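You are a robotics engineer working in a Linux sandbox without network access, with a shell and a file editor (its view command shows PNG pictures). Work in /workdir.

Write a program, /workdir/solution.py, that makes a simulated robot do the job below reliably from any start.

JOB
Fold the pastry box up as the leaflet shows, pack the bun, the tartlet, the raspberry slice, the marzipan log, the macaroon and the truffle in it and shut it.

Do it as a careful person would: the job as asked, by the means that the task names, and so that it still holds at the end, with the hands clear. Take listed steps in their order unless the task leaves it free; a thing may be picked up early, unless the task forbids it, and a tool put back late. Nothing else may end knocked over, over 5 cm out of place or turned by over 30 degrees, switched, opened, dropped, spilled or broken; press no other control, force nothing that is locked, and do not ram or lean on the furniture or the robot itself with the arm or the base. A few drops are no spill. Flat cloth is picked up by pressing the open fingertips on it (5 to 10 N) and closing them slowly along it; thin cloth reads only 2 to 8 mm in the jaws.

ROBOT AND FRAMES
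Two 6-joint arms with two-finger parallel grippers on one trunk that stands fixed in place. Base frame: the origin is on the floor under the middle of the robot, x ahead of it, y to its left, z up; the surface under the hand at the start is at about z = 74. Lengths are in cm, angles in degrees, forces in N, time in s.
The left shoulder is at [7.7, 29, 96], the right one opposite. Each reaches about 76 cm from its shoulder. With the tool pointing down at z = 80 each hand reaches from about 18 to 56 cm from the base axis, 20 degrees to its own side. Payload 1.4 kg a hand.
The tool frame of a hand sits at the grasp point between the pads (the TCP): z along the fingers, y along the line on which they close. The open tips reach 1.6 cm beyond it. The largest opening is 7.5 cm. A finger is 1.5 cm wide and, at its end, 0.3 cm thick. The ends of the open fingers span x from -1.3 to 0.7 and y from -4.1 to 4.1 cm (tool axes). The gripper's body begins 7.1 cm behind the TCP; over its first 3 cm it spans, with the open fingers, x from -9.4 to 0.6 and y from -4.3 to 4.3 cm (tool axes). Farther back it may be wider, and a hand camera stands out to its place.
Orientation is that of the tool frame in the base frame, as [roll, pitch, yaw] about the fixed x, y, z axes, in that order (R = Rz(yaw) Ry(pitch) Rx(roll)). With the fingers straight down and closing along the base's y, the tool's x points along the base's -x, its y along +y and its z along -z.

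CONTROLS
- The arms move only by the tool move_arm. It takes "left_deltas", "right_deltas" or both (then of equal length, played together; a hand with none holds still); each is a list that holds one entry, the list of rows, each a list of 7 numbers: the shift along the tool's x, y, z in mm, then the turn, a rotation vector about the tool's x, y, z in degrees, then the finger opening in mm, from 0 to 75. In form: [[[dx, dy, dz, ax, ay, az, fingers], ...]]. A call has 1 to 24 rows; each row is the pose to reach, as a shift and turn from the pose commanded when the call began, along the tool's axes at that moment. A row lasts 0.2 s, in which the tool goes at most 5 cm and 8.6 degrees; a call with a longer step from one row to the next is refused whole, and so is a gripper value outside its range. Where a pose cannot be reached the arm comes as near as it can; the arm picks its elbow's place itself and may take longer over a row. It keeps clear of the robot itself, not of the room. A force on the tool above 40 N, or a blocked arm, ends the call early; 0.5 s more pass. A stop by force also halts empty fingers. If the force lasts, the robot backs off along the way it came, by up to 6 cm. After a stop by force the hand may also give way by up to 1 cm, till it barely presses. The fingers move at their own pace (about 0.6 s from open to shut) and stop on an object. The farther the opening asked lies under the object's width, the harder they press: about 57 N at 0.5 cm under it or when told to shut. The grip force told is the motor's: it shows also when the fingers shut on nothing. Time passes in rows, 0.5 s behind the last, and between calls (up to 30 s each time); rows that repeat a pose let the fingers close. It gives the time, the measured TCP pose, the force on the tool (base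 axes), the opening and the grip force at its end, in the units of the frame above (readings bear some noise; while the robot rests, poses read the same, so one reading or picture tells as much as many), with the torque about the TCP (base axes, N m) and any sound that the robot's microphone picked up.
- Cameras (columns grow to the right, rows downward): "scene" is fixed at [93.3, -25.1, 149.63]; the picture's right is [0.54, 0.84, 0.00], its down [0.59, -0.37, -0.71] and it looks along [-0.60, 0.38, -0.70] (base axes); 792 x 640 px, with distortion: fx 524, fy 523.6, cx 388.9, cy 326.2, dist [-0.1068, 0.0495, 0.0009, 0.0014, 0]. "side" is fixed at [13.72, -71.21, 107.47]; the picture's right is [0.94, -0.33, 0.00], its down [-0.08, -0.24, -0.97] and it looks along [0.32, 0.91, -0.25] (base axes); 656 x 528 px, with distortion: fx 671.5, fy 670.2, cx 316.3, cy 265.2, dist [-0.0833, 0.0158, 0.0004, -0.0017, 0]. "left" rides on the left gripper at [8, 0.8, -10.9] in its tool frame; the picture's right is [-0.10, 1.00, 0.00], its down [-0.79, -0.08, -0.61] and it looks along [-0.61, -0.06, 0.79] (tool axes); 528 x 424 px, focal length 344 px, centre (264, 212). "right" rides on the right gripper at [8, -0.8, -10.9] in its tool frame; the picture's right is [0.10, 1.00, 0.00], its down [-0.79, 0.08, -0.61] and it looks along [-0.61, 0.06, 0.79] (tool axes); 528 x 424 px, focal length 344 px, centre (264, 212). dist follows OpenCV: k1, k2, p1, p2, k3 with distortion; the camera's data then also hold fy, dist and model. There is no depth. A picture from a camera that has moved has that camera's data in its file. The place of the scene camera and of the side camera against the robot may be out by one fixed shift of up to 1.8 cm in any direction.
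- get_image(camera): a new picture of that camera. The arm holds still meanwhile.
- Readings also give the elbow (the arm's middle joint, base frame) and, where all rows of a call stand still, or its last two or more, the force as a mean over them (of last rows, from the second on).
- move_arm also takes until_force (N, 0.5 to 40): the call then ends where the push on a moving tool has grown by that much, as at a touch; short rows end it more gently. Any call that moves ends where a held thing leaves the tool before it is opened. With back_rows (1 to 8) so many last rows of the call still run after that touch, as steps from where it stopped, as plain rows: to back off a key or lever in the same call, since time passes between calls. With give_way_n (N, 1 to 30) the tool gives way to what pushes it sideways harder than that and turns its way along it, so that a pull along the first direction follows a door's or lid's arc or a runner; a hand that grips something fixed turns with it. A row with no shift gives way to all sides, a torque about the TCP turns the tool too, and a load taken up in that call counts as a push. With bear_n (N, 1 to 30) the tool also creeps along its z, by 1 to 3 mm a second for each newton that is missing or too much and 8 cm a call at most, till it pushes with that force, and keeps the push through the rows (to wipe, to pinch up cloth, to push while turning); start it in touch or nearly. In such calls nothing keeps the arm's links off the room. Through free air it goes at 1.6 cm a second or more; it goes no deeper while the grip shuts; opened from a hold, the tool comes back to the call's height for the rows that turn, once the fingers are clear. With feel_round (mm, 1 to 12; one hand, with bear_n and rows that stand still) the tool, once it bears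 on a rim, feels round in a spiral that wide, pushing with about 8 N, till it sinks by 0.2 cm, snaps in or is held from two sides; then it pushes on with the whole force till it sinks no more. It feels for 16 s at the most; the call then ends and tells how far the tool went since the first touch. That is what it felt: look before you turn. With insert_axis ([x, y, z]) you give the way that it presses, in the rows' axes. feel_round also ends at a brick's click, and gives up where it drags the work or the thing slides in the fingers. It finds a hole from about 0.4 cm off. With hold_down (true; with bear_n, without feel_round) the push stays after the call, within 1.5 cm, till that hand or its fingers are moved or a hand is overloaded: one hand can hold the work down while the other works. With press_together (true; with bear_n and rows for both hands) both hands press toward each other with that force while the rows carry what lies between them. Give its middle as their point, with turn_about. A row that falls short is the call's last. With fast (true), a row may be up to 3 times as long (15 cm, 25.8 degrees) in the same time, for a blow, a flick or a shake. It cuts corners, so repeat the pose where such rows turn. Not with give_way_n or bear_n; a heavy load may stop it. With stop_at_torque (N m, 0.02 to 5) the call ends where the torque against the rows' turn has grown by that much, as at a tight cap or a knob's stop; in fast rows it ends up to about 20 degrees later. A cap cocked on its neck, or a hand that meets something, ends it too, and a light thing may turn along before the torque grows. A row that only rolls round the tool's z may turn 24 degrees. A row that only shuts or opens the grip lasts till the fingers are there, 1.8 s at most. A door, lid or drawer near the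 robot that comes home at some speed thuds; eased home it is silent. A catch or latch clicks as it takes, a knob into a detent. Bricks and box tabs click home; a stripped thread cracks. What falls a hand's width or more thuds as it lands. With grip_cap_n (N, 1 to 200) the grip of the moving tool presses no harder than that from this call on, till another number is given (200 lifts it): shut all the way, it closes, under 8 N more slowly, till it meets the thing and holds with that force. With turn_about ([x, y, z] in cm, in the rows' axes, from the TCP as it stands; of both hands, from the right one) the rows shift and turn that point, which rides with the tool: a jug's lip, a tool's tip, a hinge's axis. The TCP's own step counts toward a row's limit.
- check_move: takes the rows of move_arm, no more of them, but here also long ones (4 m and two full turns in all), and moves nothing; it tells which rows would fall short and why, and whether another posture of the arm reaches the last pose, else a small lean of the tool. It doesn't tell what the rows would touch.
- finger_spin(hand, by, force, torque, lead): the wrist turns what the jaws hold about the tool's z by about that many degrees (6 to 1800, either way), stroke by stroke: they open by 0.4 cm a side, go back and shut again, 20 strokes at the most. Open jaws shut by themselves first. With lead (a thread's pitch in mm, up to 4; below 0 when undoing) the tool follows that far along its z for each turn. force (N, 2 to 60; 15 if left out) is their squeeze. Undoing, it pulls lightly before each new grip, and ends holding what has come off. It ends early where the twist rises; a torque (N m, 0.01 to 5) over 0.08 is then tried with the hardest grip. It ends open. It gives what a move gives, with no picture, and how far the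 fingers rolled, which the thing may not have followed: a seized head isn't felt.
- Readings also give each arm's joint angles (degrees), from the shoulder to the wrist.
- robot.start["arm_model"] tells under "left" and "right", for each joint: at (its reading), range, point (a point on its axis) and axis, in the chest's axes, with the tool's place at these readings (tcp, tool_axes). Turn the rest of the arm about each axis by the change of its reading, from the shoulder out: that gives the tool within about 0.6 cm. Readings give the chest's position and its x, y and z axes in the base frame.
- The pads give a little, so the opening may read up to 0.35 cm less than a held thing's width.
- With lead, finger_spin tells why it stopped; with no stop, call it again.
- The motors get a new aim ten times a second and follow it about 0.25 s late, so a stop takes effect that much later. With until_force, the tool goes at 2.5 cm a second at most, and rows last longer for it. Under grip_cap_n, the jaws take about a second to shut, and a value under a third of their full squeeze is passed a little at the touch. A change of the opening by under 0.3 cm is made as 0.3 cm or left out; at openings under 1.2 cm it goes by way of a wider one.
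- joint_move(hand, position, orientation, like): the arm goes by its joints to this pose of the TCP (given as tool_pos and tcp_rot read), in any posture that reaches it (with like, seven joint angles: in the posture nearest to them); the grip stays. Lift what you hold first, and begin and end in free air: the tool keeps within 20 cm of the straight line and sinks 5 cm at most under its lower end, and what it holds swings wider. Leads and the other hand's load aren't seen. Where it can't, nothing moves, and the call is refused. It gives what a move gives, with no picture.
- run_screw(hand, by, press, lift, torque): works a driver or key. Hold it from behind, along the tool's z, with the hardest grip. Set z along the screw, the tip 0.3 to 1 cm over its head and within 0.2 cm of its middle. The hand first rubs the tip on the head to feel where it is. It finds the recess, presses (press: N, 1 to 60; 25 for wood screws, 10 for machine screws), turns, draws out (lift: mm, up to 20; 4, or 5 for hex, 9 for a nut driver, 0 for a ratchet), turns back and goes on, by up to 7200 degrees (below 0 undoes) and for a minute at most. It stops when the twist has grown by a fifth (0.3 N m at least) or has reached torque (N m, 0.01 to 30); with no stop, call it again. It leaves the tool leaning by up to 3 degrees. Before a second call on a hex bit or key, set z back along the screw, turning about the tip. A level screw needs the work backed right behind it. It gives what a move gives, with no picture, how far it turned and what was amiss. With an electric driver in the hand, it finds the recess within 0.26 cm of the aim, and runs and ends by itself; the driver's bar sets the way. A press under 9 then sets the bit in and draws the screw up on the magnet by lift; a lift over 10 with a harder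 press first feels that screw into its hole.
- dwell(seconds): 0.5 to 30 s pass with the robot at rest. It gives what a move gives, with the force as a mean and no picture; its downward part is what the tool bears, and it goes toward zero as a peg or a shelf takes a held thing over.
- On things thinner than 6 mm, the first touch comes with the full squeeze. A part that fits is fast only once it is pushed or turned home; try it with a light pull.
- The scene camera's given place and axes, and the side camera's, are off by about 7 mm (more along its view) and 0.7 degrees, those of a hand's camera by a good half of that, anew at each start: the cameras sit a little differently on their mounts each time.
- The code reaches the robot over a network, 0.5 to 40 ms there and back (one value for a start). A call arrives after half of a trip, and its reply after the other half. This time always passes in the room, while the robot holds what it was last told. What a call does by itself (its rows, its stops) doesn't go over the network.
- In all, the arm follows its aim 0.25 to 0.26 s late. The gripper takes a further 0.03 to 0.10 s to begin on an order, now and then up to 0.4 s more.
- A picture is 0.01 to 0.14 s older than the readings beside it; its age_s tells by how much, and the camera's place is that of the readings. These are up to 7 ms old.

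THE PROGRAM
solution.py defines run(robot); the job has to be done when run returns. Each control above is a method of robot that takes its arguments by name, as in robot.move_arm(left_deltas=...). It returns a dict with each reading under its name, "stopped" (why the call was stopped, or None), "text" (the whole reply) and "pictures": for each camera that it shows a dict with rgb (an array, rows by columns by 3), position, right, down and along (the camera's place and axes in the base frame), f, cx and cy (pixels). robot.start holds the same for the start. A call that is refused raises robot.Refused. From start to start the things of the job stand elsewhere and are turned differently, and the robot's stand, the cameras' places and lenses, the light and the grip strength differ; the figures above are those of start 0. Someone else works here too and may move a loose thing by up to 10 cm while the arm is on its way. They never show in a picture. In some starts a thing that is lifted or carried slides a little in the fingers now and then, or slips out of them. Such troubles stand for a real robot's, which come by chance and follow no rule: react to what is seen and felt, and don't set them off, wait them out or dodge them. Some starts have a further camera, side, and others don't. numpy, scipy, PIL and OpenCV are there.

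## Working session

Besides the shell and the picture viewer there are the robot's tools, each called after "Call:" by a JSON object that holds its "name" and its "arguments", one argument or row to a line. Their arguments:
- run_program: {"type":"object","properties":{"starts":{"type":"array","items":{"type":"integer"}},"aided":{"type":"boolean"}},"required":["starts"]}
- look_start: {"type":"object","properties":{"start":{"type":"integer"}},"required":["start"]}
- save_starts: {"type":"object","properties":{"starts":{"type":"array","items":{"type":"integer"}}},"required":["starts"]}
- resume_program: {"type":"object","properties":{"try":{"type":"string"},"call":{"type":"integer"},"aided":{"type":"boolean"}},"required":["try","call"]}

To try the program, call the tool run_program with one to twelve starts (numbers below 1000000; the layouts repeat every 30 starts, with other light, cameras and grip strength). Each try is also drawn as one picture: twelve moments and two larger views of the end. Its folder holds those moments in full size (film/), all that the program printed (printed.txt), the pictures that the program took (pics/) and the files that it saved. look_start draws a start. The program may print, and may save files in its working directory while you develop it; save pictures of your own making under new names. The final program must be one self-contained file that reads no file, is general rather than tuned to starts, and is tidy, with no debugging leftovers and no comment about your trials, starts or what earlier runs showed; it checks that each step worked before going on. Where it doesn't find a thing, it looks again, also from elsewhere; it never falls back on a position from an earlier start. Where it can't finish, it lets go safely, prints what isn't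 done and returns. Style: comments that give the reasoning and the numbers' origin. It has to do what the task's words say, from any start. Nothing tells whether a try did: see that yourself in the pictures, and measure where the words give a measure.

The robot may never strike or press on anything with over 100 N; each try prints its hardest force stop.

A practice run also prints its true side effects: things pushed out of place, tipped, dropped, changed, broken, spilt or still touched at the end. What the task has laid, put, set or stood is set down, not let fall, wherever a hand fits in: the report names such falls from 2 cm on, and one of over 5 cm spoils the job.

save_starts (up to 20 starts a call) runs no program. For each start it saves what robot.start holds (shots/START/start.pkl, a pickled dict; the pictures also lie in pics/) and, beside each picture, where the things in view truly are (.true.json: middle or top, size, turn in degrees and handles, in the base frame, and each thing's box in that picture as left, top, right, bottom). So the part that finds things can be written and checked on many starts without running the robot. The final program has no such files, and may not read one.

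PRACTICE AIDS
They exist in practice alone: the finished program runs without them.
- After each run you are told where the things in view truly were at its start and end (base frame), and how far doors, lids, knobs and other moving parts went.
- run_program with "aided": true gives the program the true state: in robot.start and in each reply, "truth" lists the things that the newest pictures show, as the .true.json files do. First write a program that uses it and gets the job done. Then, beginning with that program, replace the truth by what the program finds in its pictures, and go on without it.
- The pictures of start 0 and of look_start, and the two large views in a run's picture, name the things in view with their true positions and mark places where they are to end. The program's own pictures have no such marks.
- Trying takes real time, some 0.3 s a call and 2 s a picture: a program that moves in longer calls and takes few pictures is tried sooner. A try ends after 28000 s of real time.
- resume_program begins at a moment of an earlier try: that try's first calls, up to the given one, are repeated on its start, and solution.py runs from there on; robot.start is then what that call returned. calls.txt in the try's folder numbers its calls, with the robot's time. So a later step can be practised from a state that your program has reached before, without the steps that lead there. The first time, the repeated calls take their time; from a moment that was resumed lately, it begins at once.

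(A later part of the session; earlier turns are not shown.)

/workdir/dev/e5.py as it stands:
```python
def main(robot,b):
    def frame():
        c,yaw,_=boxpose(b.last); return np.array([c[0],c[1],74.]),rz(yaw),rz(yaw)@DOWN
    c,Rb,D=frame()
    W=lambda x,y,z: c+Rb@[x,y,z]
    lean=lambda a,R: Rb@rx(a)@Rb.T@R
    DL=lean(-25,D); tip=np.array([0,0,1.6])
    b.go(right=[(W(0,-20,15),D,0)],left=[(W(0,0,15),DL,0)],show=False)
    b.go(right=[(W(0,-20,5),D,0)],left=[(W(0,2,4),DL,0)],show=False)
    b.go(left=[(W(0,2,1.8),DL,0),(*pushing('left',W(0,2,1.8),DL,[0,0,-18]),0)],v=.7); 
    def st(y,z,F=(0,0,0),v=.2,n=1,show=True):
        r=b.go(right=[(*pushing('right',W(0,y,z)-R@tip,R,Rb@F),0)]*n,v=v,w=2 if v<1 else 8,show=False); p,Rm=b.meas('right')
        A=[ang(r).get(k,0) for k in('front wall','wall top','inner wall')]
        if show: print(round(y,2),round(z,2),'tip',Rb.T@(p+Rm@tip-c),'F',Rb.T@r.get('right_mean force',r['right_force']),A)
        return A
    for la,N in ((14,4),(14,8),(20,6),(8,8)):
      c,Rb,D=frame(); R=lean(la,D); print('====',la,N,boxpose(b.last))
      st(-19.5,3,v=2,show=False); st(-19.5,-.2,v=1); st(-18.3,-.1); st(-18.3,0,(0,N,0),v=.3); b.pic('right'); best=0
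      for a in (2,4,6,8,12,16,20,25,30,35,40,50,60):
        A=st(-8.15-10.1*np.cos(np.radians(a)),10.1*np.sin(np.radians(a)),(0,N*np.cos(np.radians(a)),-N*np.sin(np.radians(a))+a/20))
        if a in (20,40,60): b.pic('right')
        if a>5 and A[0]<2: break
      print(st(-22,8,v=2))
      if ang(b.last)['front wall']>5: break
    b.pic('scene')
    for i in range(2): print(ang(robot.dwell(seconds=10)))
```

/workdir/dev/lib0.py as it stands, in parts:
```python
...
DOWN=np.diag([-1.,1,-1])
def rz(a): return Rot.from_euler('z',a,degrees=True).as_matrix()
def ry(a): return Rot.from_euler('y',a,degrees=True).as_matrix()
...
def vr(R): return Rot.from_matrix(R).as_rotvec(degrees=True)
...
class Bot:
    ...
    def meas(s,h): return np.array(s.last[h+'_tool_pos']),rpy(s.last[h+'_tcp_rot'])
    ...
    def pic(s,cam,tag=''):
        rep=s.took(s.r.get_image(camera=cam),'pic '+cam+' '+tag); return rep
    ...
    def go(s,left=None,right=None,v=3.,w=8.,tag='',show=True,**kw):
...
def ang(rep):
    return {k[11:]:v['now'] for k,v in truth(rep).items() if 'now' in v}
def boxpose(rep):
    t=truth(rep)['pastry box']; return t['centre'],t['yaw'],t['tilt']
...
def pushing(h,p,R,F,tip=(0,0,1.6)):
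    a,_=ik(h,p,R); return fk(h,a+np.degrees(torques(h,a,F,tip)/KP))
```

Call:
{"name": "run_program", "arguments": {
  "starts": [22],
  "aided": true
}}

```text
start 22: the program ran to its end; ended at 79 s after 42 calls; force stops 0; side effects: gift is still touched; picture: runs/010_start22/film.png
truly, at the start (base frame, cm): pastry box middle [40.8, 15.5, 74.1], turned -17.0 degrees; bun middle [51.7, -13.5, 75.8], turned -70.0 degrees; pastry box inside top [40.9, 15.7, 74.3], turned -17.0 degrees; tartlet middle [54.9, -22.6, 75.6], turned -70.0 degrees; raspberry slice middle [43.7, -16.4, 75.7], turned -70.0 degrees; marzipan log middle [46.9, -25.4, 75.9], turned -70.0 degrees; macaroon middle [35.7, -19.3, 75.9], turned -70.0 degrees; truffle middle [38.9, -28.3, 75.9], turned -70.0 degrees; pastry board middle [45.3, -20.9, 74.4], turned -70.0 degrees; pastry box left front ear middle [26.7, 8.5, 74.1], turned to -0.0 degrees (shut 90.0, open 0.0); pastry box wall top middle [37.0, 2.8, 74.1], turned to -0.0 degrees (shut 90.0, open 0.0); pastry box front wall middle [37.8, 5.4, 74.1], turned to -0.0 degrees (shut 90.0, open 0.0); pastry box inner wall middle [36.3, 0.2, 74.1], turned to -0.0 degrees (shut 90.0, open 0.0); pastry box left side middle [29.8, 18.8, 74.1], turned to 0.0 degrees (shut 90.0, open 0.0); pastry box right front ear middle [48.8, 1.9, 74.1], turned to -0.0 degrees (shut 90.0, open 0.0); pastry box left back ear middle [32.8, 28.9, 74.1], turned to 0.0 degrees (shut 90.0, open 0.0)
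truly, at the end (base frame, cm): pastry box middle [40.9, 15.6, 74.1], turned -17.0 degrees; bun middle [51.7, -13.5, 75.8], turned -70.0 degrees; pastry box inside top [40.9, 15.7, 74.3], turned -17.0 degrees; tartlet middle [54.9, -22.6, 75.6], turned -70.0 degrees; raspberry slice middle [43.7, -16.4, 75.7], turned -70.0 degrees; marzipan log middle [46.9, -25.4, 75.9], turned -70.0 degrees; macaroon middle [35.7, -19.3, 75.9], turned -70.0 degrees; truffle middle [38.9, -28.3, 75.9], turned -70.0 degrees; pastry box back wall middle [43.9, 25.7, 74.1], turned to 0.0 degrees (shut 90.0, open 0.0); pastry box inner wall middle [36.3, 0.3, 74.3], turned to 1.2 degrees (shut 90.0, open 0.0); pastry box right side middle [51.9, 12.3, 74.2], turned to 0.0 degrees (shut 90.0, open 0.0); pastry box left side middle [29.8, 18.9, 74.2], turned to 0.0 degrees (shut 90.0, open 0.0); pastry box wall top middle [37.0, 2.8, 74.2], turned to 1.1 degrees (shut 90.0, open 0.0); pastry box front wall middle [37.8, 5.5, 74.2], turned to 0.3 degrees (shut 90.0, open 0.0); pastry box right back ear middle [54.9, 22.4, 74.2], turned to 0.1 degrees (shut 90.0, open 0.0); pastry box left back ear middle [32.8, 29.0, 74.2], turned to 0.0 degrees (shut 90.0, open 0.0)
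truly, parts that move: pastry box left front ear turns from 90 (shut) to 0 (open) degrees: -0 at the start, -0 to -0 on the way, -0 at the end; pastry box wall top turns from 90 (shut) to 0 (open) degrees: -0 at the start, -0 to 1.2 on the way, 1.1 at the end; pastry box front wall turns from 90 (shut) to 0 (open) degrees: -0 at the start, -0 to 1.7 on the way, 0.3 at the end; pastry box inner wall turns from 90 (shut) to 0 (open) degrees: -0 at the start, -0 to 1.2 on the way, 1.2 at the end; pastry box left side turns from 90 (shut) to 0 (open) degrees: 0 at the start, 0 to 0 on the way, 0 at the end; pastry box right front ear turns from 90 (shut) to 0 (open) degrees: -0 at the start, -0 to -0 on the way, -0 at the end; pastry box left back ear turns from 90 (shut) to 0 (open) degrees: 0 at the start, 0 to 0 on the way, 0 at the end; pastry box back wall turns from 90 (shut) to 0 (open) degrees: -0 at the start, -0 to -0 on the way, 0 at the end
.84   0.87] F [ 0.25 -0.13 -2.1 ] [-0.0, -0.0, -0.0]
-18.24 0.35 tip [  0.74 -15.68   1.19] F [-1.89 -2.04 -1.3 ] [-0.0, -0.0, -0.0]
-18.23 0.7 tip [  0.72 -15.64   1.6 ] F [ 0.33 -0.74 -1.8 ] [-0.0, -0.0, -0.0]
-18.19 1.06 tip [  0.67 -15.69   1.85] F [-0.18  0.26 -2.4 ] [-0.0, -0.0, -0.0]
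-22 8 tip [ -0.1  -21.68   7.86] F [ 4.04  4.58 -1.3 ] [-0.0, -0.0, -0.0]
[-0.0, -0.0, -0.0]
==== 14 8 ([40.8, 15.5, 74.1], -17.0, 0)
-19.5 -0.2 tip [  0.08 -19.38   0.04] F [-1.56 -1.73  2.  ] [-0.0, -0.0, -0.0]
-18.3 -0.1 tip [ -0.03 -18.34   0.04] F [-1.05 -1.37  0.4 ] [-0.0, -0.0, -0.0]
-18.3 0 tip [  1.37 -13.06   2.43] F [-0.55 -1.63 -0.5 ] [-0.0, -0.0, -0.0]
-18.24 0.35 tip [  1.3  -12.95   2.68] F [-0.28  0.23 -1.3 ] [-0.0, -0.0, -0.0]
-18.23 0.7 tip [  1.3  -12.93   2.99] F [ 0.06 -0.19 -0.5 ] [-0.0, -0.0, -0.0]
-18.19 1.06 tip [  1.22 -12.99   3.22] F [-0.16 -1.2  -1.7 ] [-0.0, -0.0, -0.0]
-22 8 tip [  0.03 -21.71   7.93] F [ 2.48  2.85 -1.5 ] [-0.0, -0.0, -0.0]
[-0.0, -0.0, -0.0]
==== 20 6 ([40.8, 15.5, 74.1], -17.0, 0)
-19.5 -0.2 tip [  0.2  -19.45   0.1 ] F [ 0.25 -0.13  2.8 ] [-0.0, -0.0, -0.0]
-18.3 -0.1 tip [  0.01 -18.4    0.02] F [-1.05 -1.68  0.6 ] [-0.0, -0.0, -0.0]
-18.3 0 tip [  1.02 -14.74   1.77] F [-1.3  -1.23 -0.6 ] [-0.0, -0.0, -0.0]
-18.24 0.35 tip [  1.05 -14.68   2.03] F [-0.48 -1.51 -1.  ] [-0.0, -0.0, -0.0]
-18.23 0.7 tip [  1.   -14.64   2.39] F [ 0.09 -1.33  1.3 ] [-0.0, -0.0, -0.0]
-18.19 1.06 tip [  1.04 -14.7    2.64] F [-0.51 -0.05 -1.8 ] [-0.0, -0.0, -0.0]
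-22 8 tip [ -0.07 -21.7    7.97] F [ 1.4   1.58 -0.2 ] [-0.0, -0.0, -0.0]
[-0.0, -0.0, -0.0]
==== 8 8 ([40.8, 15.5, 74.1], -17.0, 0)
-19.5 -0.2 tip [  0.13 -19.39   0.21] F [0.29 0.09 0.6 ] [-0.0, -0.0, -0.0]
-18.3 -0.1 tip [ -0.18 -19.03  -0.12] F [ 1.45 -1.65 -0.7 ] [-0.0, -0.0, -0.0]
-18.3 0 tip [ -0.28 -18.69  -0.03] F [ -1.89 -11.25   1.3 ] [0.1, -0.0, 0.0]
-18.24 0.35 tip [ -0.32 -18.67   0.04] F [ 0.35 -7.32 -1.7 ] [0.4, 0.0, 0.0]
-18.23 0.7 tip [ -0.32 -18.66   0.06] F [-0.46 -7.04 -1.7 ] [0.5, 0.1, 0.0]
-18.19 1.06 tip [ -0.29 -18.66   0.43] F [ 0.19 -7.47 -1.3 ] [1.7, 1.2, 1.0]
-22 8 tip [ -0.09 -21.92   7.76] F [ 3.67  3.74 -0.9 ] [0.3, 1.1, 1.2]
[0.3, 1.1, 1.2]
{'back wall': 0.0, 'inner wall': 1.2, 'right side': 0.0, 'left side': 0.0, 'wall top': 1.1, 'front wall': 0.3, 'right back ear': 0.0, 'left back ear': 0.0}
{'back wall': 0.0, 'inner wall': 1.2, 'right side': 0.0, 'left side': 0.0, 'wall top': 1.1, 'front wall': 0.3, 'right back ear': 0.1, 'left back ear': 0.0}
```

```bash
cd /workdir/dev; python3 - <<'EOF'
s=open('e5.py').read()
s=s.replace("((14,4),(14,8),(20,6),(8,8))","((8,8),(4,8),(4,12))").replace("if a>5 and A[0]<2: break","if a>10 and A[0]<1.3: break")
open('e5.py','w').write(s)
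EOF
cat lib0.py e5.py > ../solution.py
```

```text
(no output)
```

Call:
{"name": "run_program", "arguments": {
  "starts": [22],
  "aided": true
}}

```text
start 22: the program ran to its end; ended at 82 s after 45 calls; force stops 0; side effects: gift is still touched; picture: runs/011_start22/film.png
truly, at the start (base frame, cm): pastry box middle [40.8, 15.5, 74.1], turned -17.0 degrees; bun middle [51.7, -13.5, 75.8], turned -70.0 degrees; pastry box inside top [40.9, 15.7, 74.3], turned -17.0 degrees; tartlet middle [54.9, -22.6, 75.6], turned -70.0 degrees; raspberry slice middle [43.7, -16.4, 75.7], turned -70.0 degrees; marzipan log middle [46.9, -25.4, 75.9], turned -70.0 degrees; macaroon middle [35.7, -19.3, 75.9], turned -70.0 degrees; truffle middle [38.9, -28.3, 75.9], turned -70.0 degrees; pastry board middle [45.3, -20.9, 74.4], turned -70.0 degrees; pastry box left front ear middle [26.7, 8.5, 74.1], turned to -0.0 degrees (shut 90.0, open 0.0); pastry box wall top middle [37.0, 2.8, 74.1], turned to -0.0 degrees (shut 90.0, open 0.0); pastry box front wall middle [37.8, 5.4, 74.1], turned to -0.0 degrees (shut 90.0, open 0.0); pastry box inner wall middle [36.3, 0.2, 74.1], turned to -0.0 degrees (shut 90.0, open 0.0); pastry box left side middle [29.8, 18.8, 74.1], turned to 0.0 degrees (shut 90.0, open 0.0); pastry box right front ear middle [48.8, 1.9, 74.1], turned to -0.0 degrees (shut 90.0, open 0.0); pastry box left back ear middle [32.8, 28.9, 74.1], turned to 0.0 degrees (shut 90.0, open 0.0)
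truly, at the end (base frame, cm): pastry box middle [40.9, 15.7, 74.1], turned -17.0 degrees; bun middle [51.7, -13.5, 75.8], turned -70.0 degrees; pastry box inside top [40.9, 15.9, 74.3], turned -17.0 degrees; tartlet middle [54.9, -22.6, 75.6], turned -70.0 degrees; raspberry slice middle [43.7, -16.4, 75.7], turned -70.0 degrees; marzipan log middle [46.9, -25.4, 75.9], turned -70.0 degrees; macaroon middle [35.7, -19.3, 75.9], turned -70.0 degrees; truffle middle [38.9, -28.3, 75.9], turned -70.0 degrees; pastry box back wall middle [43.9, 25.9, 74.1], turned to 0.0 degrees (shut 90.0, open 0.0); pastry box inner wall middle [36.3, 0.4, 74.2], turned to -0.3 degrees (shut 90.0, open 0.0); pastry box right side middle [52.0, 12.4, 74.2], turned to 0.0 degrees (shut 90.0, open 0.0); pastry box left side middle [29.8, 19.1, 74.2], turned to 0.0 degrees (shut 90.0, open 0.0); pastry box wall top middle [37.1, 3.0, 74.2], turned to -0.3 degrees (shut 90.0, open 0.0); pastry box front wall middle [37.8, 5.6, 74.2], turned to 0.3 degrees (shut 90.0, open 0.0); pastry box right back ear middle [55.0, 22.5, 74.2], turned to 0.1 degrees (shut 90.0, open 0.0); pastry box left back ear middle [32.9, 29.1, 74.2], turned to 0.0 degrees (shut 90.0, open 0.0)
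truly, parts that move: pastry box left front ear turns from 90 (shut) to 0 (open) degrees: -0 at the start, -0 to -0 on the way, -0 at the end; pastry box wall top turns from 90 (shut) to 0 (open) degrees: -0 at the start, -0.4 to 8.2 on the way, -0.3 at the end; pastry box front wall turns from 90 (shut) to 0 (open) degrees: -0 at the start, -0 to 8.4 on the way, 0.3 at the end; pastry box inner wall turns from 90 (shut) to 0 (open) degrees: -0 at the start, -0.4 to 7.4 on the way, -0.3 at the end; pastry box left side turns from 90 (shut) to 0 (open) degrees: 0 at the start, 0 to 0 on the way, 0 at the end; pastry box right front ear turns from 90 (shut) to 0 (open) degrees: -0 at the start, -0 to -0 on the way, -0 at the end; pastry box left back ear turns from 90 (shut) to 0 (open) degrees: 0 at the start, 0 to 0 on the way, 0 at the end; pastry box back wall turns from 90 (shut) to 0 (open) degrees: -0 at the start, -0 to 0.1 on the way, 0 at the end
-18.23 0.7 tip [ -0.28 -18.69   0.12] F [ 0.16 -7.69 -1.1 ] [0.8, 0.2, 0.1]
-18.19 1.06 tip [ -0.27 -18.64   0.42] F [ 4.21 -4.88 -3.7 ] [1.5, 1.1, 1.0]
-18.15 1.41 tip [ -0.28 -18.63   0.78] F [-0.73 -8.9  -1.3 ] [2.8, 2.2, 1.9]
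-18.03 2.1 tip [ -0.24 -18.55   1.35] F [-1.2  -8.73 -0.9 ] [4.2, 4.1, 3.6]
-17.86 2.78 tip [  1.14 -13.23   4.2 ] F [-4.45 -5.96  0.3 ] [-0.0, 0.6, 0.8]
-22 8 tip [ -0.02 -21.68   7.85] F [ 2.86  1.92 -0.8 ] [-0.0, 0.6, 0.8]
[-0.0, 0.6, 0.8]
==== 4 8 ([40.9, 15.6, 74.1], -17.0, 0)
-19.5 -0.2 tip [  0.06 -19.39   0.11] F [1.46 0.03 2.9 ] [-0.0, 0.6, 0.8]
-18.3 -0.1 tip [ -0.07 -19.13  -0.08] F [-0.38 -3.88  1.3 ] [-0.0, 0.1, 0.3]
-18.3 0 tip [ -0.16 -18.78  -0.01] F [ 0.31 -9.21  0.5 ] [0.1, 0.1, 0.3]
-18.24 0.35 tip [ -0.17 -18.77   0.01] F [ 0.62 -9.54 -1.  ] [0.1, 0.1, 0.3]
-18.23 0.7 tip [ -0.17 -18.78   0.1 ] F [ 2.11 -6.57 -0.8 ] [0.4, 0.5, 0.4]
-18.19 1.06 tip [ -0.19 -18.73   0.35] F [ 0.24 -8.29 -1.2 ] [1.3, 1.0, 0.8]
-18.15 1.41 tip [ -0.16 -18.71   0.69] F [ 0.18 -8.1  -1.1 ] [2.5, 1.8, 1.5]
-18.03 2.1 tip [ -0.17 -18.64   1.41] F [ 0.2  -8.51 -0.9 ] [4.6, 3.9, 3.5]
-17.86 2.78 tip [ -0.16 -18.52   2.  ] F [ 1.15 -7.18 -1.4 ] [6.5, 5.5, 4.8]
-17.64 3.45 tip [ -0.17 -18.3    2.73] F [ -3.41 -13.8   -0.1 ] [8.4, 8.2, 7.4]
-17.3 4.27 tip [  0.53 -13.82   4.24] F [-0.13 -1.29 -1.7 ] [0.4, -0.4, -0.4]
-22 8 tip [ -0.1  -21.73   7.91] F [ 3.01  4.16 -0.4 ] [0.4, -0.4, -0.4]
[0.4, -0.4, -0.4]
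==== 4 12 ([40.9, 15.7, 74.1], -17.0, 0)
-19.5 -0.2 tip [  0.15 -19.36   0.05] F [-3.86 -3.79  2.4 ] [0.4, -0.4, -0.4]
-18.3 -0.1 tip [ -0.17 -19.1    0.  ] F [-1.4  -2.94  2.5 ] [0.3, -0.4, -0.4]
-18.3 0 tip [ 1.81 -9.42  3.53] F [ 0.69  1.15 -1.  ] [0.3, -0.3, -0.3]
-18.24 0.35 tip [ 1.83 -9.41  3.55] F [-0.65 -0.62 -0.7 ] [0.3, -0.3, -0.3]
-18.23 0.7 tip [ 1.77 -9.52  3.77] F [ 0.26 -0.86 -1.  ] [0.3, -0.3, -0.3]
-18.19 1.06 tip [ 1.71 -9.6   4.01] F [-2.59 -3.83 -0.2 ] [0.3, -0.3, -0.3]
-18.15 1.41 tip [ 1.66 -9.63  4.21] F [ 0.48  0.15 -1.2 ] [0.3, -0.3, -0.3]
-18.03 2.1 tip [ 1.52 -9.72  4.63] F [-3.89 -6.42  0.7 ] [0.3, -0.3, -0.3]
-22 8 tip [ -0.1  -21.79   7.84] F [ 2.97  4.99 -0.7 ] [0.3, -0.3, -0.3]
[0.3, -0.3, -0.3]
{'back wall': 0.0, 'inner wall': -0.3, 'right side': 0.0, 'left side': 0.0, 'wall top': -0.3, 'front wall': 0.3, 'right back ear': 0.0, 'left back ear': 0.0}
{'back wall': 0.0, 'inner wall': -0.3, 'right side': 0.0, 'left side': 0.0, 'wall top': -0.3, 'front wall': 0.3, 'right back ear': 0.1, 'left back ear': 0.0}
```

```bash
cd /workdir/dev; cat > e6.py <<'EOF'
def main(robot,b):
    def frame():
        c,yaw,_=boxpose(b.last); return np.array([c[0],c[1],74.]),rz(yaw),rz(yaw+90)@DOWN
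    c,Rb,D=frame()
    W=lambda x,y,z: c+Rb@[x,y,z]
    lean=lambda a,R: Rb@ry(a)@Rb.T@R
    DR=lean(25,D)
    b.go(left=[(W(-12,0,15),D,75)],right=[(W(7,0,15),DR,0)],show=False)
    b.go(left=[(W(-12,0,5),D,75)],right=[(W(6,0,4),DR,0)],show=False)
    b.go(right=[(W(6,0,1.7),DR,0),(*pushing('right',W(6,0,1.7),DR,[0,0,-20]),0)],v=.7); 
    tip=np.array([0,3.75,1.6])
    def st(x,z,F=(0,0,0),v=.2,n=1,show=True):
        r=b.go(left=[(*pushing('left',W(x,0,z)-R@tip,R,Rb@F,tip),75)]*n,v=v,w=1 if v<1 else 8,show=False); p,Rm=b.meas('left')
        A=ang(r).get('left side',-9)
        if show: print(round(x,2),round(z,2),'tip',Rb.T@(p+Rm@tip-c),'rot',Rb.T@vr(Rm@R.T),'F',Rb.T@r.get('left_mean force',r['left_force']),A)
        return A
    for la,N in ((-8,5),(-8,10),(-16,8)):
      c,Rb,D=frame(); R=lean(la,D); print('====',la,N,boxpose(b.last))
      st(-15,3,v=2,show=False); st(-15,0,(0,0,-2),v=1); st(-13.9,0,(1,0,-2)); st(-13.9,0,(N,0,-2),v=.3); b.pic('left'); best=0
      for a in (2,5,8,12,16,20,25,30,35,40,50,60):
        A=st(-9.15-4.8*np.cos(np.radians(a)),4.8*np.sin(np.radians(a)),Rb.T@Rb@ry(a)@[N,0,1.5+min(a,15)*.2])
        if a in (20,40,60): b.pic('left')
        best=max(best,A)
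        if a>10 and A<1.3 or A<best-2: break
      A=st(-18,6,v=2)
      if A>5: return
    print('single hand')
    b.go(right=[(W(6,0,10),DR,0),(W(20,0,15),DR,0)],show=False)
    for N,P in ((6,12),(12,20)):
      c,Rb,D=frame(); R=lean(-2.5,D); print('====',N,P,boxpose(b.last))
      tipB=np.array([0,-3.4,1.6])
      b.go(left=[(W(-7.2,0,4)-R@[0,-3.75,1.6],R,75)],show=False)
      b.go(left=[(W(-7.2,0,.3)-R@[0,-3.75,1.6],R,75)],v=.5,show=False)
      def s2(a,o,**kw):
        Ra=lean(a-2.5,D)
        r=b.go(left=[(*pushing('left',W(-7.2,0,.3)-Ra@tipB,Ra,[0,0,-P],tipB),o)]*3,v=.4,w=1,show=False,**kw); p,Rm=b.meas('left'); w=r['left_opening']/2
        print(a,'A',Rb.T@(p+Rm@[0,w,1.6]-c),'B',Rb.T@(p+Rm@[0,-w,1.6]-c),'rot',Rb.T@vr(Rm@D.T),r['left_opening'],r['left_grasp_force'],ang(r).get('left side'),boxpose(r)[0]); return ang(r).get('left side')
      s2(0,75); s2(0,0,grip_cap_n=N); b.pic('left'); best=0
      for a in (3,6,9,12,16,20,25,30):
        A=s2(a,0); best=max(best,A)
        if A<best-2 or b.last['left_opening']<1: break
      b.pic('left')
      r=b.go(left=[(None,None,75)]*3+[(W(-12,0,8),D,75)],show=False); print(ang(r))
      if ang(r)['left side']>5: return
EOF
cat lib0.py e6.py > ../solution.py
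```

```text
(no output)
```

Call:
{"name": "run_program", "arguments": {
  "starts": [18],
  "aided": true
}}

```text
start 18: the program ran to its end; ended at 102 s after 65 calls; force stops 0; side effects: none; picture: runs/012_start18/film.png
truly, at the start (base frame, cm): pastry box middle [37.1, 5.6, 74.1], turned -80.0 degrees; bun middle [23.8, -33.2, 75.8], turned 103.0 degrees; pastry box inside top [37.2, 5.6, 74.3], turned -80.0 degrees; tartlet middle [21.6, -23.9, 75.6], turned 103.0 degrees; raspberry slice middle [32.1, -31.3, 75.7], turned 103.0 degrees; marzipan log middle [29.9, -21.9, 75.9], turned 103.0 degrees; macaroon middle [40.4, -29.3, 75.9], turned 103.0 degrees; truffle middle [38.2, -20.0, 75.9], turned 103.0 degrees; pastry box right front ear middle [28.4, -7.6, 74.1], turned to -0.0 degrees (shut 90.0, open 0.0); pastry box front wall middle [26.6, 3.8, 74.1], turned to -0.0 degrees (shut 90.0, open 0.0); pastry box wall top middle [23.9, 3.4, 74.1], turned to -0.0 degrees (shut 90.0, open 0.0); pastry board middle [31.0, -26.6, 74.4], turned 103.0 degrees; pastry box inner wall middle [21.3, 2.9, 74.1], turned to -0.0 degrees (shut 90.0, open 0.0); pastry box right side middle [39.0, -5.8, 74.1], turned to 0.0 degrees (shut 90.0, open 0.0); pastry box left front ear middle [24.5, 15.2, 74.1], turned to -0.0 degrees (shut 90.0, open 0.0); pastry box right back ear middle [49.4, -4.0, 74.1], turned to 0.0 degrees (shut 90.0, open 0.0)
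truly, at the end (base frame, cm): pastry box middle [36.8, 5.7, 74.1], turned -81.0 degrees; bun middle [23.8, -33.2, 75.8], turned 103.0 degrees; pastry box inside top [37.0, 5.7, 74.3], turned -81.0 degrees; tartlet middle [21.6, -23.9, 75.6], turned 103.0 degrees; raspberry slice middle [32.1, -31.3, 75.7], turned 103.0 degrees; marzipan log middle [29.9, -21.9, 75.9], turned 103.0 degrees; macaroon middle [40.4, -29.3, 75.9], turned 103.0 degrees; truffle middle [38.2, -20.0, 75.9], turned 103.0 degrees; pastry box left side middle [35.0, 17.1, 74.5], turned to 7.4 degrees (shut 90.0, open 0.0); pastry box left back ear middle [45.4, 18.7, 74.5], turned to 0.0 degrees (shut 90.0, open 0.0); pastry box left front ear middle [24.4, 15.4, 74.5], turned to -0.0 degrees (shut 90.0, open 0.0); pastry box right side middle [38.6, -5.8, 74.2], turned to 0.1 degrees (shut 90.0, open 0.0); pastry box back wall middle [47.3, 7.3, 74.2], turned to 0.0 degrees (shut 90.0, open 0.0); pastry box front wall middle [26.4, 4.0, 74.2], turned to 0.0 degrees (shut 90.0, open 0.0); pastry box wall top middle [23.7, 3.6, 74.2], turned to -0.0 degrees (shut 90.0, open 0.0); pastry box right back ear middle [49.0, -4.1, 74.2], turned to 0.1 degrees (shut 90.0, open 0.0)
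truly, parts that move: pastry box right front ear turns from 90 (shut) to 0 (open) degrees: -0 at the start, -0 to -0 on the way, 0 at the end; pastry box front wall turns from 90 (shut) to 0 (open) degrees: -0 at the start, -0 to 0.1 on the way, 0 at the end; pastry box wall top turns from 90 (shut) to 0 (open) degrees: -0 at the start, -0 to -0 on the way, -0 at the end; pastry box inner wall turns from 90 (shut) to 0 (open) degrees: -0 at the start, -0 to -0 on the way, -0 at the end; pastry box right side turns from 90 (shut) to 0 (open) degrees: 0 at the start, 0 to 0.1 on the way, 0.1 at the end; pastry box left front ear turns from 90 (shut) to 0 (open) degrees: -0 at the start, -0 to -0 on the way, -0 at the end; pastry box right back ear turns from 90 (shut) to 0 (open) degrees: 0 at the start, 0 to 0.1 on the way, 0.1 at the end; pastry box left side turns from 90 (shut) to 0 (open) degrees: 0 at the start, 0 to 22.3 on the way, 7.4 at the end
 [-14.03  -0.     0.05] rot [0.2 0.3 0. ] F [-2.49 -1.02  1.2 ] 0.5
-13.9 0 tip [-13.38  -0.02   0.1 ] rot [-0.1 -0.9 -0.1] F [-6.57  0.74  1.2 ] 0.5
-13.95 0.17 tip [-13.37  -0.02   0.32] rot [-0.  -1.  -0.1] F [-5.31  1.65 -3.5 ] 2.6
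-13.93 0.42 tip [-13.35  -0.01   0.49] rot [-0. -1.  0.] F [-6.32  1.   -0.9 ] 4.7
-13.9 0.67 tip [-13.32  -0.     0.72] rot [-0.  -1.1  0. ] F [-5.45  3.29 -2.3 ] 7.4
-13.85 1.0 tip [-13.28   0.     1.01] rot [ 0.  -1.1  0.1] F [-7.25  0.24 -2.7 ] 10.6
-13.76 1.32 tip [-13.22   0.     1.22] rot [-0.4 -1.   0.2] F [-8.36 -1.   -4.  ] 13.1
-13.66 1.64 tip [-9.39  0.96  2.42] rot [ 1.2  -8.81 -1.4 ] F [ 1.16  0.93 -1.8 ] 1.1
-18 6 tip [-17.59   0.07   5.91] rot [-0.3 -0.3  0.2] F [ 0.11  0.08 -1.  ] 1.1
single hand
==== 6 12 ([36.9, 5.0, 74.1], -81.0, 0)
0 A [-14.83  -0.04  -0.03] B [-7.33 -0.07  0.19] rot [-0.2 -1.7 -0.2] 7.5 0.0 1.1 [36.9, 5.0, 74.1]
0 A [-13.92  -0.05  -0.01] B [-7.76 -0.05  0.19] rot [-0.2 -1.8  0. ] 6.16 5.9 1.4 [36.9, 5.2, 74.1]
3 A [-13.86  -0.07   0.23] B [-7.7  -0.07  0.19] rot [-0.   0.4  0. ] 6.16 5.0 4.4 [36.9, 5.2, 74.1]
6 A [-13.8   -0.08   0.51] B [-7.65 -0.09  0.19] rot [-0.3   3.   -0.01] 6.16 4.3 7.8 [36.9, 5.2, 74.1]
9 A [-11.72   0.13   0.5 ] B [-8.65  0.15  0.19] rot [0.38 5.8  0.32] 3.08 0.3 1.9 [36.8, 5.9, 74.1]
{'left side': 1.9, 'left front ear': -0.0, 'left back ear': 0.0, 'right side': 0.1, 'front wall': 0.0, 'back wall': -0.0, 'wall top': -0.0, 'right back ear': 0.1}
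==== 12 20 ([36.8, 5.9, 74.2], -81.0, 0)
0 A [-14.8   -0.14  -0.14] B [-7.33 -0.16  0.08] rot [ 0.1 -1.7 -0.1] 7.48 0.1 1.9 [36.8, 5.9, 74.1]
0 A [-13.97  -0.14  -0.17] B [-7.53 -0.15  0.07] rot [ 0.1 -2.1 -0.1] 6.44 7.8 1.9 [36.8, 6.1, 74.1]
3 A [-13.91  -0.15   0.13] B [-7.5  -0.15  0.09] rot [-0.1  0.3 -0. ] 6.41 13.8 5.1 [36.8, 6.1, 74.1]
6 A [-13.86  -0.16   0.42] B [-7.49 -0.16  0.08] rot [-0.2   3.1  -0.01] 6.38 13.4 9.0 [36.8, 6.1, 74.1]
9 A [-13.78  -0.15   0.75] B [-7.45 -0.14  0.09] rot [-0.6   5.9   0.07] 6.36 11.4 12.9 [36.8, 6.1, 74.1]
12 A [-13.66  -0.16   1.1 ] B [-7.41 -0.15  0.11] rot [-0.81  9.    0.14] 6.33 9.7 17.2 [36.8, 6.1, 74.1]
16 A [-13.51  -0.14   1.49] B [-7.4  -0.15  0.11] rot [-0.51 12.7   0.04] 6.27 7.2 22.3 [36.8, 6.1, 74.1]
20 A [-12.41  -0.13   1.5 ] B [-7.89 -0.1   0.12] rot [-0.16 16.9   0.38] 4.73 0.0 7.4 [36.8, 6.1, 74.1]
{'left side': 7.4, 'left back ear': 0.0, 'left front ear': -0.0, 'right side': 0.1, 'back wall': 0.0, 'front wall': 0.0, 'wall top': -0.0, 'right back ear': 0.1}
```

```bash
cd /workdir/runs/012_start18; cut -c1-150 printed.txt| head -24
```

```text
[3]  t=8.2 right pos [38.31 -0.61 75.59] meas-cmd [2.44 4.4  6.02] [12.22 -2.22 -1.01] F [-0.3, 0.1, 19.9] op 0.0
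==== -8 5 ([37.1, 5.6, 74.1], -80.0, 0)
-15 0 tip [-15.12   0.17  -0.02] rot [0.3 0.1 0. ] F [0.2  0.57 1.4 ] 0.0
-13.9 0 tip [-14.26   0.    -0.01] rot [0.2 0.5 0. ] F [-0.98 -1.55  2.1 ] 0.0
-13.9 0 tip [-13.45  -0.05   0.01] rot [-0.1 -1.   0. ] F [-4.16 -1.7   2.7 ] 0.0
-13.95 0.17 tip [-13.44  -0.05   0.21] rot [-0.1 -1.1  0.1] F [-4.2  -0.78 -2.2 ] 1.7
-13.93 0.42 tip [-13.43  -0.03   0.38] rot [-0.1 -1.   0.1] F [-4.69 -0.09 -1.7 ] 3.7
-13.9 0.67 tip [-13.43  -0.03   0.46] rot [-0.1 -1.1 -0.1] F [-4.62 -0.3  -2.9 ] 4.8
-13.85 1.0 tip [-11.26   0.62   1.59] rot [ 1.27 -5.21 -0.76] F [ 1.55  3.59 -2.8 ] 0.0
-18 6 tip [-17.72  -0.07   5.85] rot [-0.3 -0.4 -0.1] F [ 1.38  3.21 -1.6 ] 0.0
==== -8 10 ([37.1, 5.6, 74.1], -80.0, 0)
-15 0 tip [-14.87   0.1    0.01] rot [ 0.1 -0.3 -0.1] F [0.09 0.49 2.1 ] 0.0
-13.9 0 tip [-13.77  -0.08  -0.02] rot [-0.1 -0.1 -0.2] F [-2.09 -2.07  1.9 ] 0.0
-13.9 0 tip [-13.25  -0.06   0.  ] rot [-0.1 -1.2  0. ] F [-7.81  0.06  4.8 ] 0.0
-13.95 0.17 tip [-13.27  -0.02   0.1 ] rot [-0.1 -1.2  0. ] F [-8.16 -0.79 -1.3 ] 0.3
-13.93 0.42 tip [-13.23  -0.01   0.35] rot [-0.3 -1.1  0. ] F [-7.91  0.07 -2.1 ] 3.2
-13.9 0.67 tip [-13.19   0.01   0.66] rot [-0.  -1.3  0. ] F [-7.8   1.27 -4.4 ] 6.7
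-13.85 1.0 tip [-13.17   0.01   0.87] rot [-0.1 -1.3 -0.1] F [-9.22 -1.02 -3.4 ] 9.2
-13.76 1.32 tip [-13.08   0.02   1.01] rot [-0.2 -1.3 -0.1] F [-9.24  0.   -3.2 ] 11.0
-13.66 1.64 tip [-13.03   0.06   1.23] rot [-0.2 -1.3 -0.2] F [-9.4  -0.88 -4.4 ] 13.4
-13.5 2.03 tip [-12.89   0.11   1.46] rot [-0.1 -1.3 -0.2] F [-10.01  -1.48  -5.6 ] 16.2
-13.31 2.4 tip [-8.05  0.87  2.94] rot [  1.97 -11.32  -1.4 ] F [-1.49 -3.29 -1.4 ] 0.5
-18 6 tip [-17.84  -0.2    6.04] rot [-0.4  0.   0. ] F [-0.91 -2.28 -0.7 ] 0.5
==== -16 8 ([37.1, 5.4, 74.1], -81.0, 0)
```

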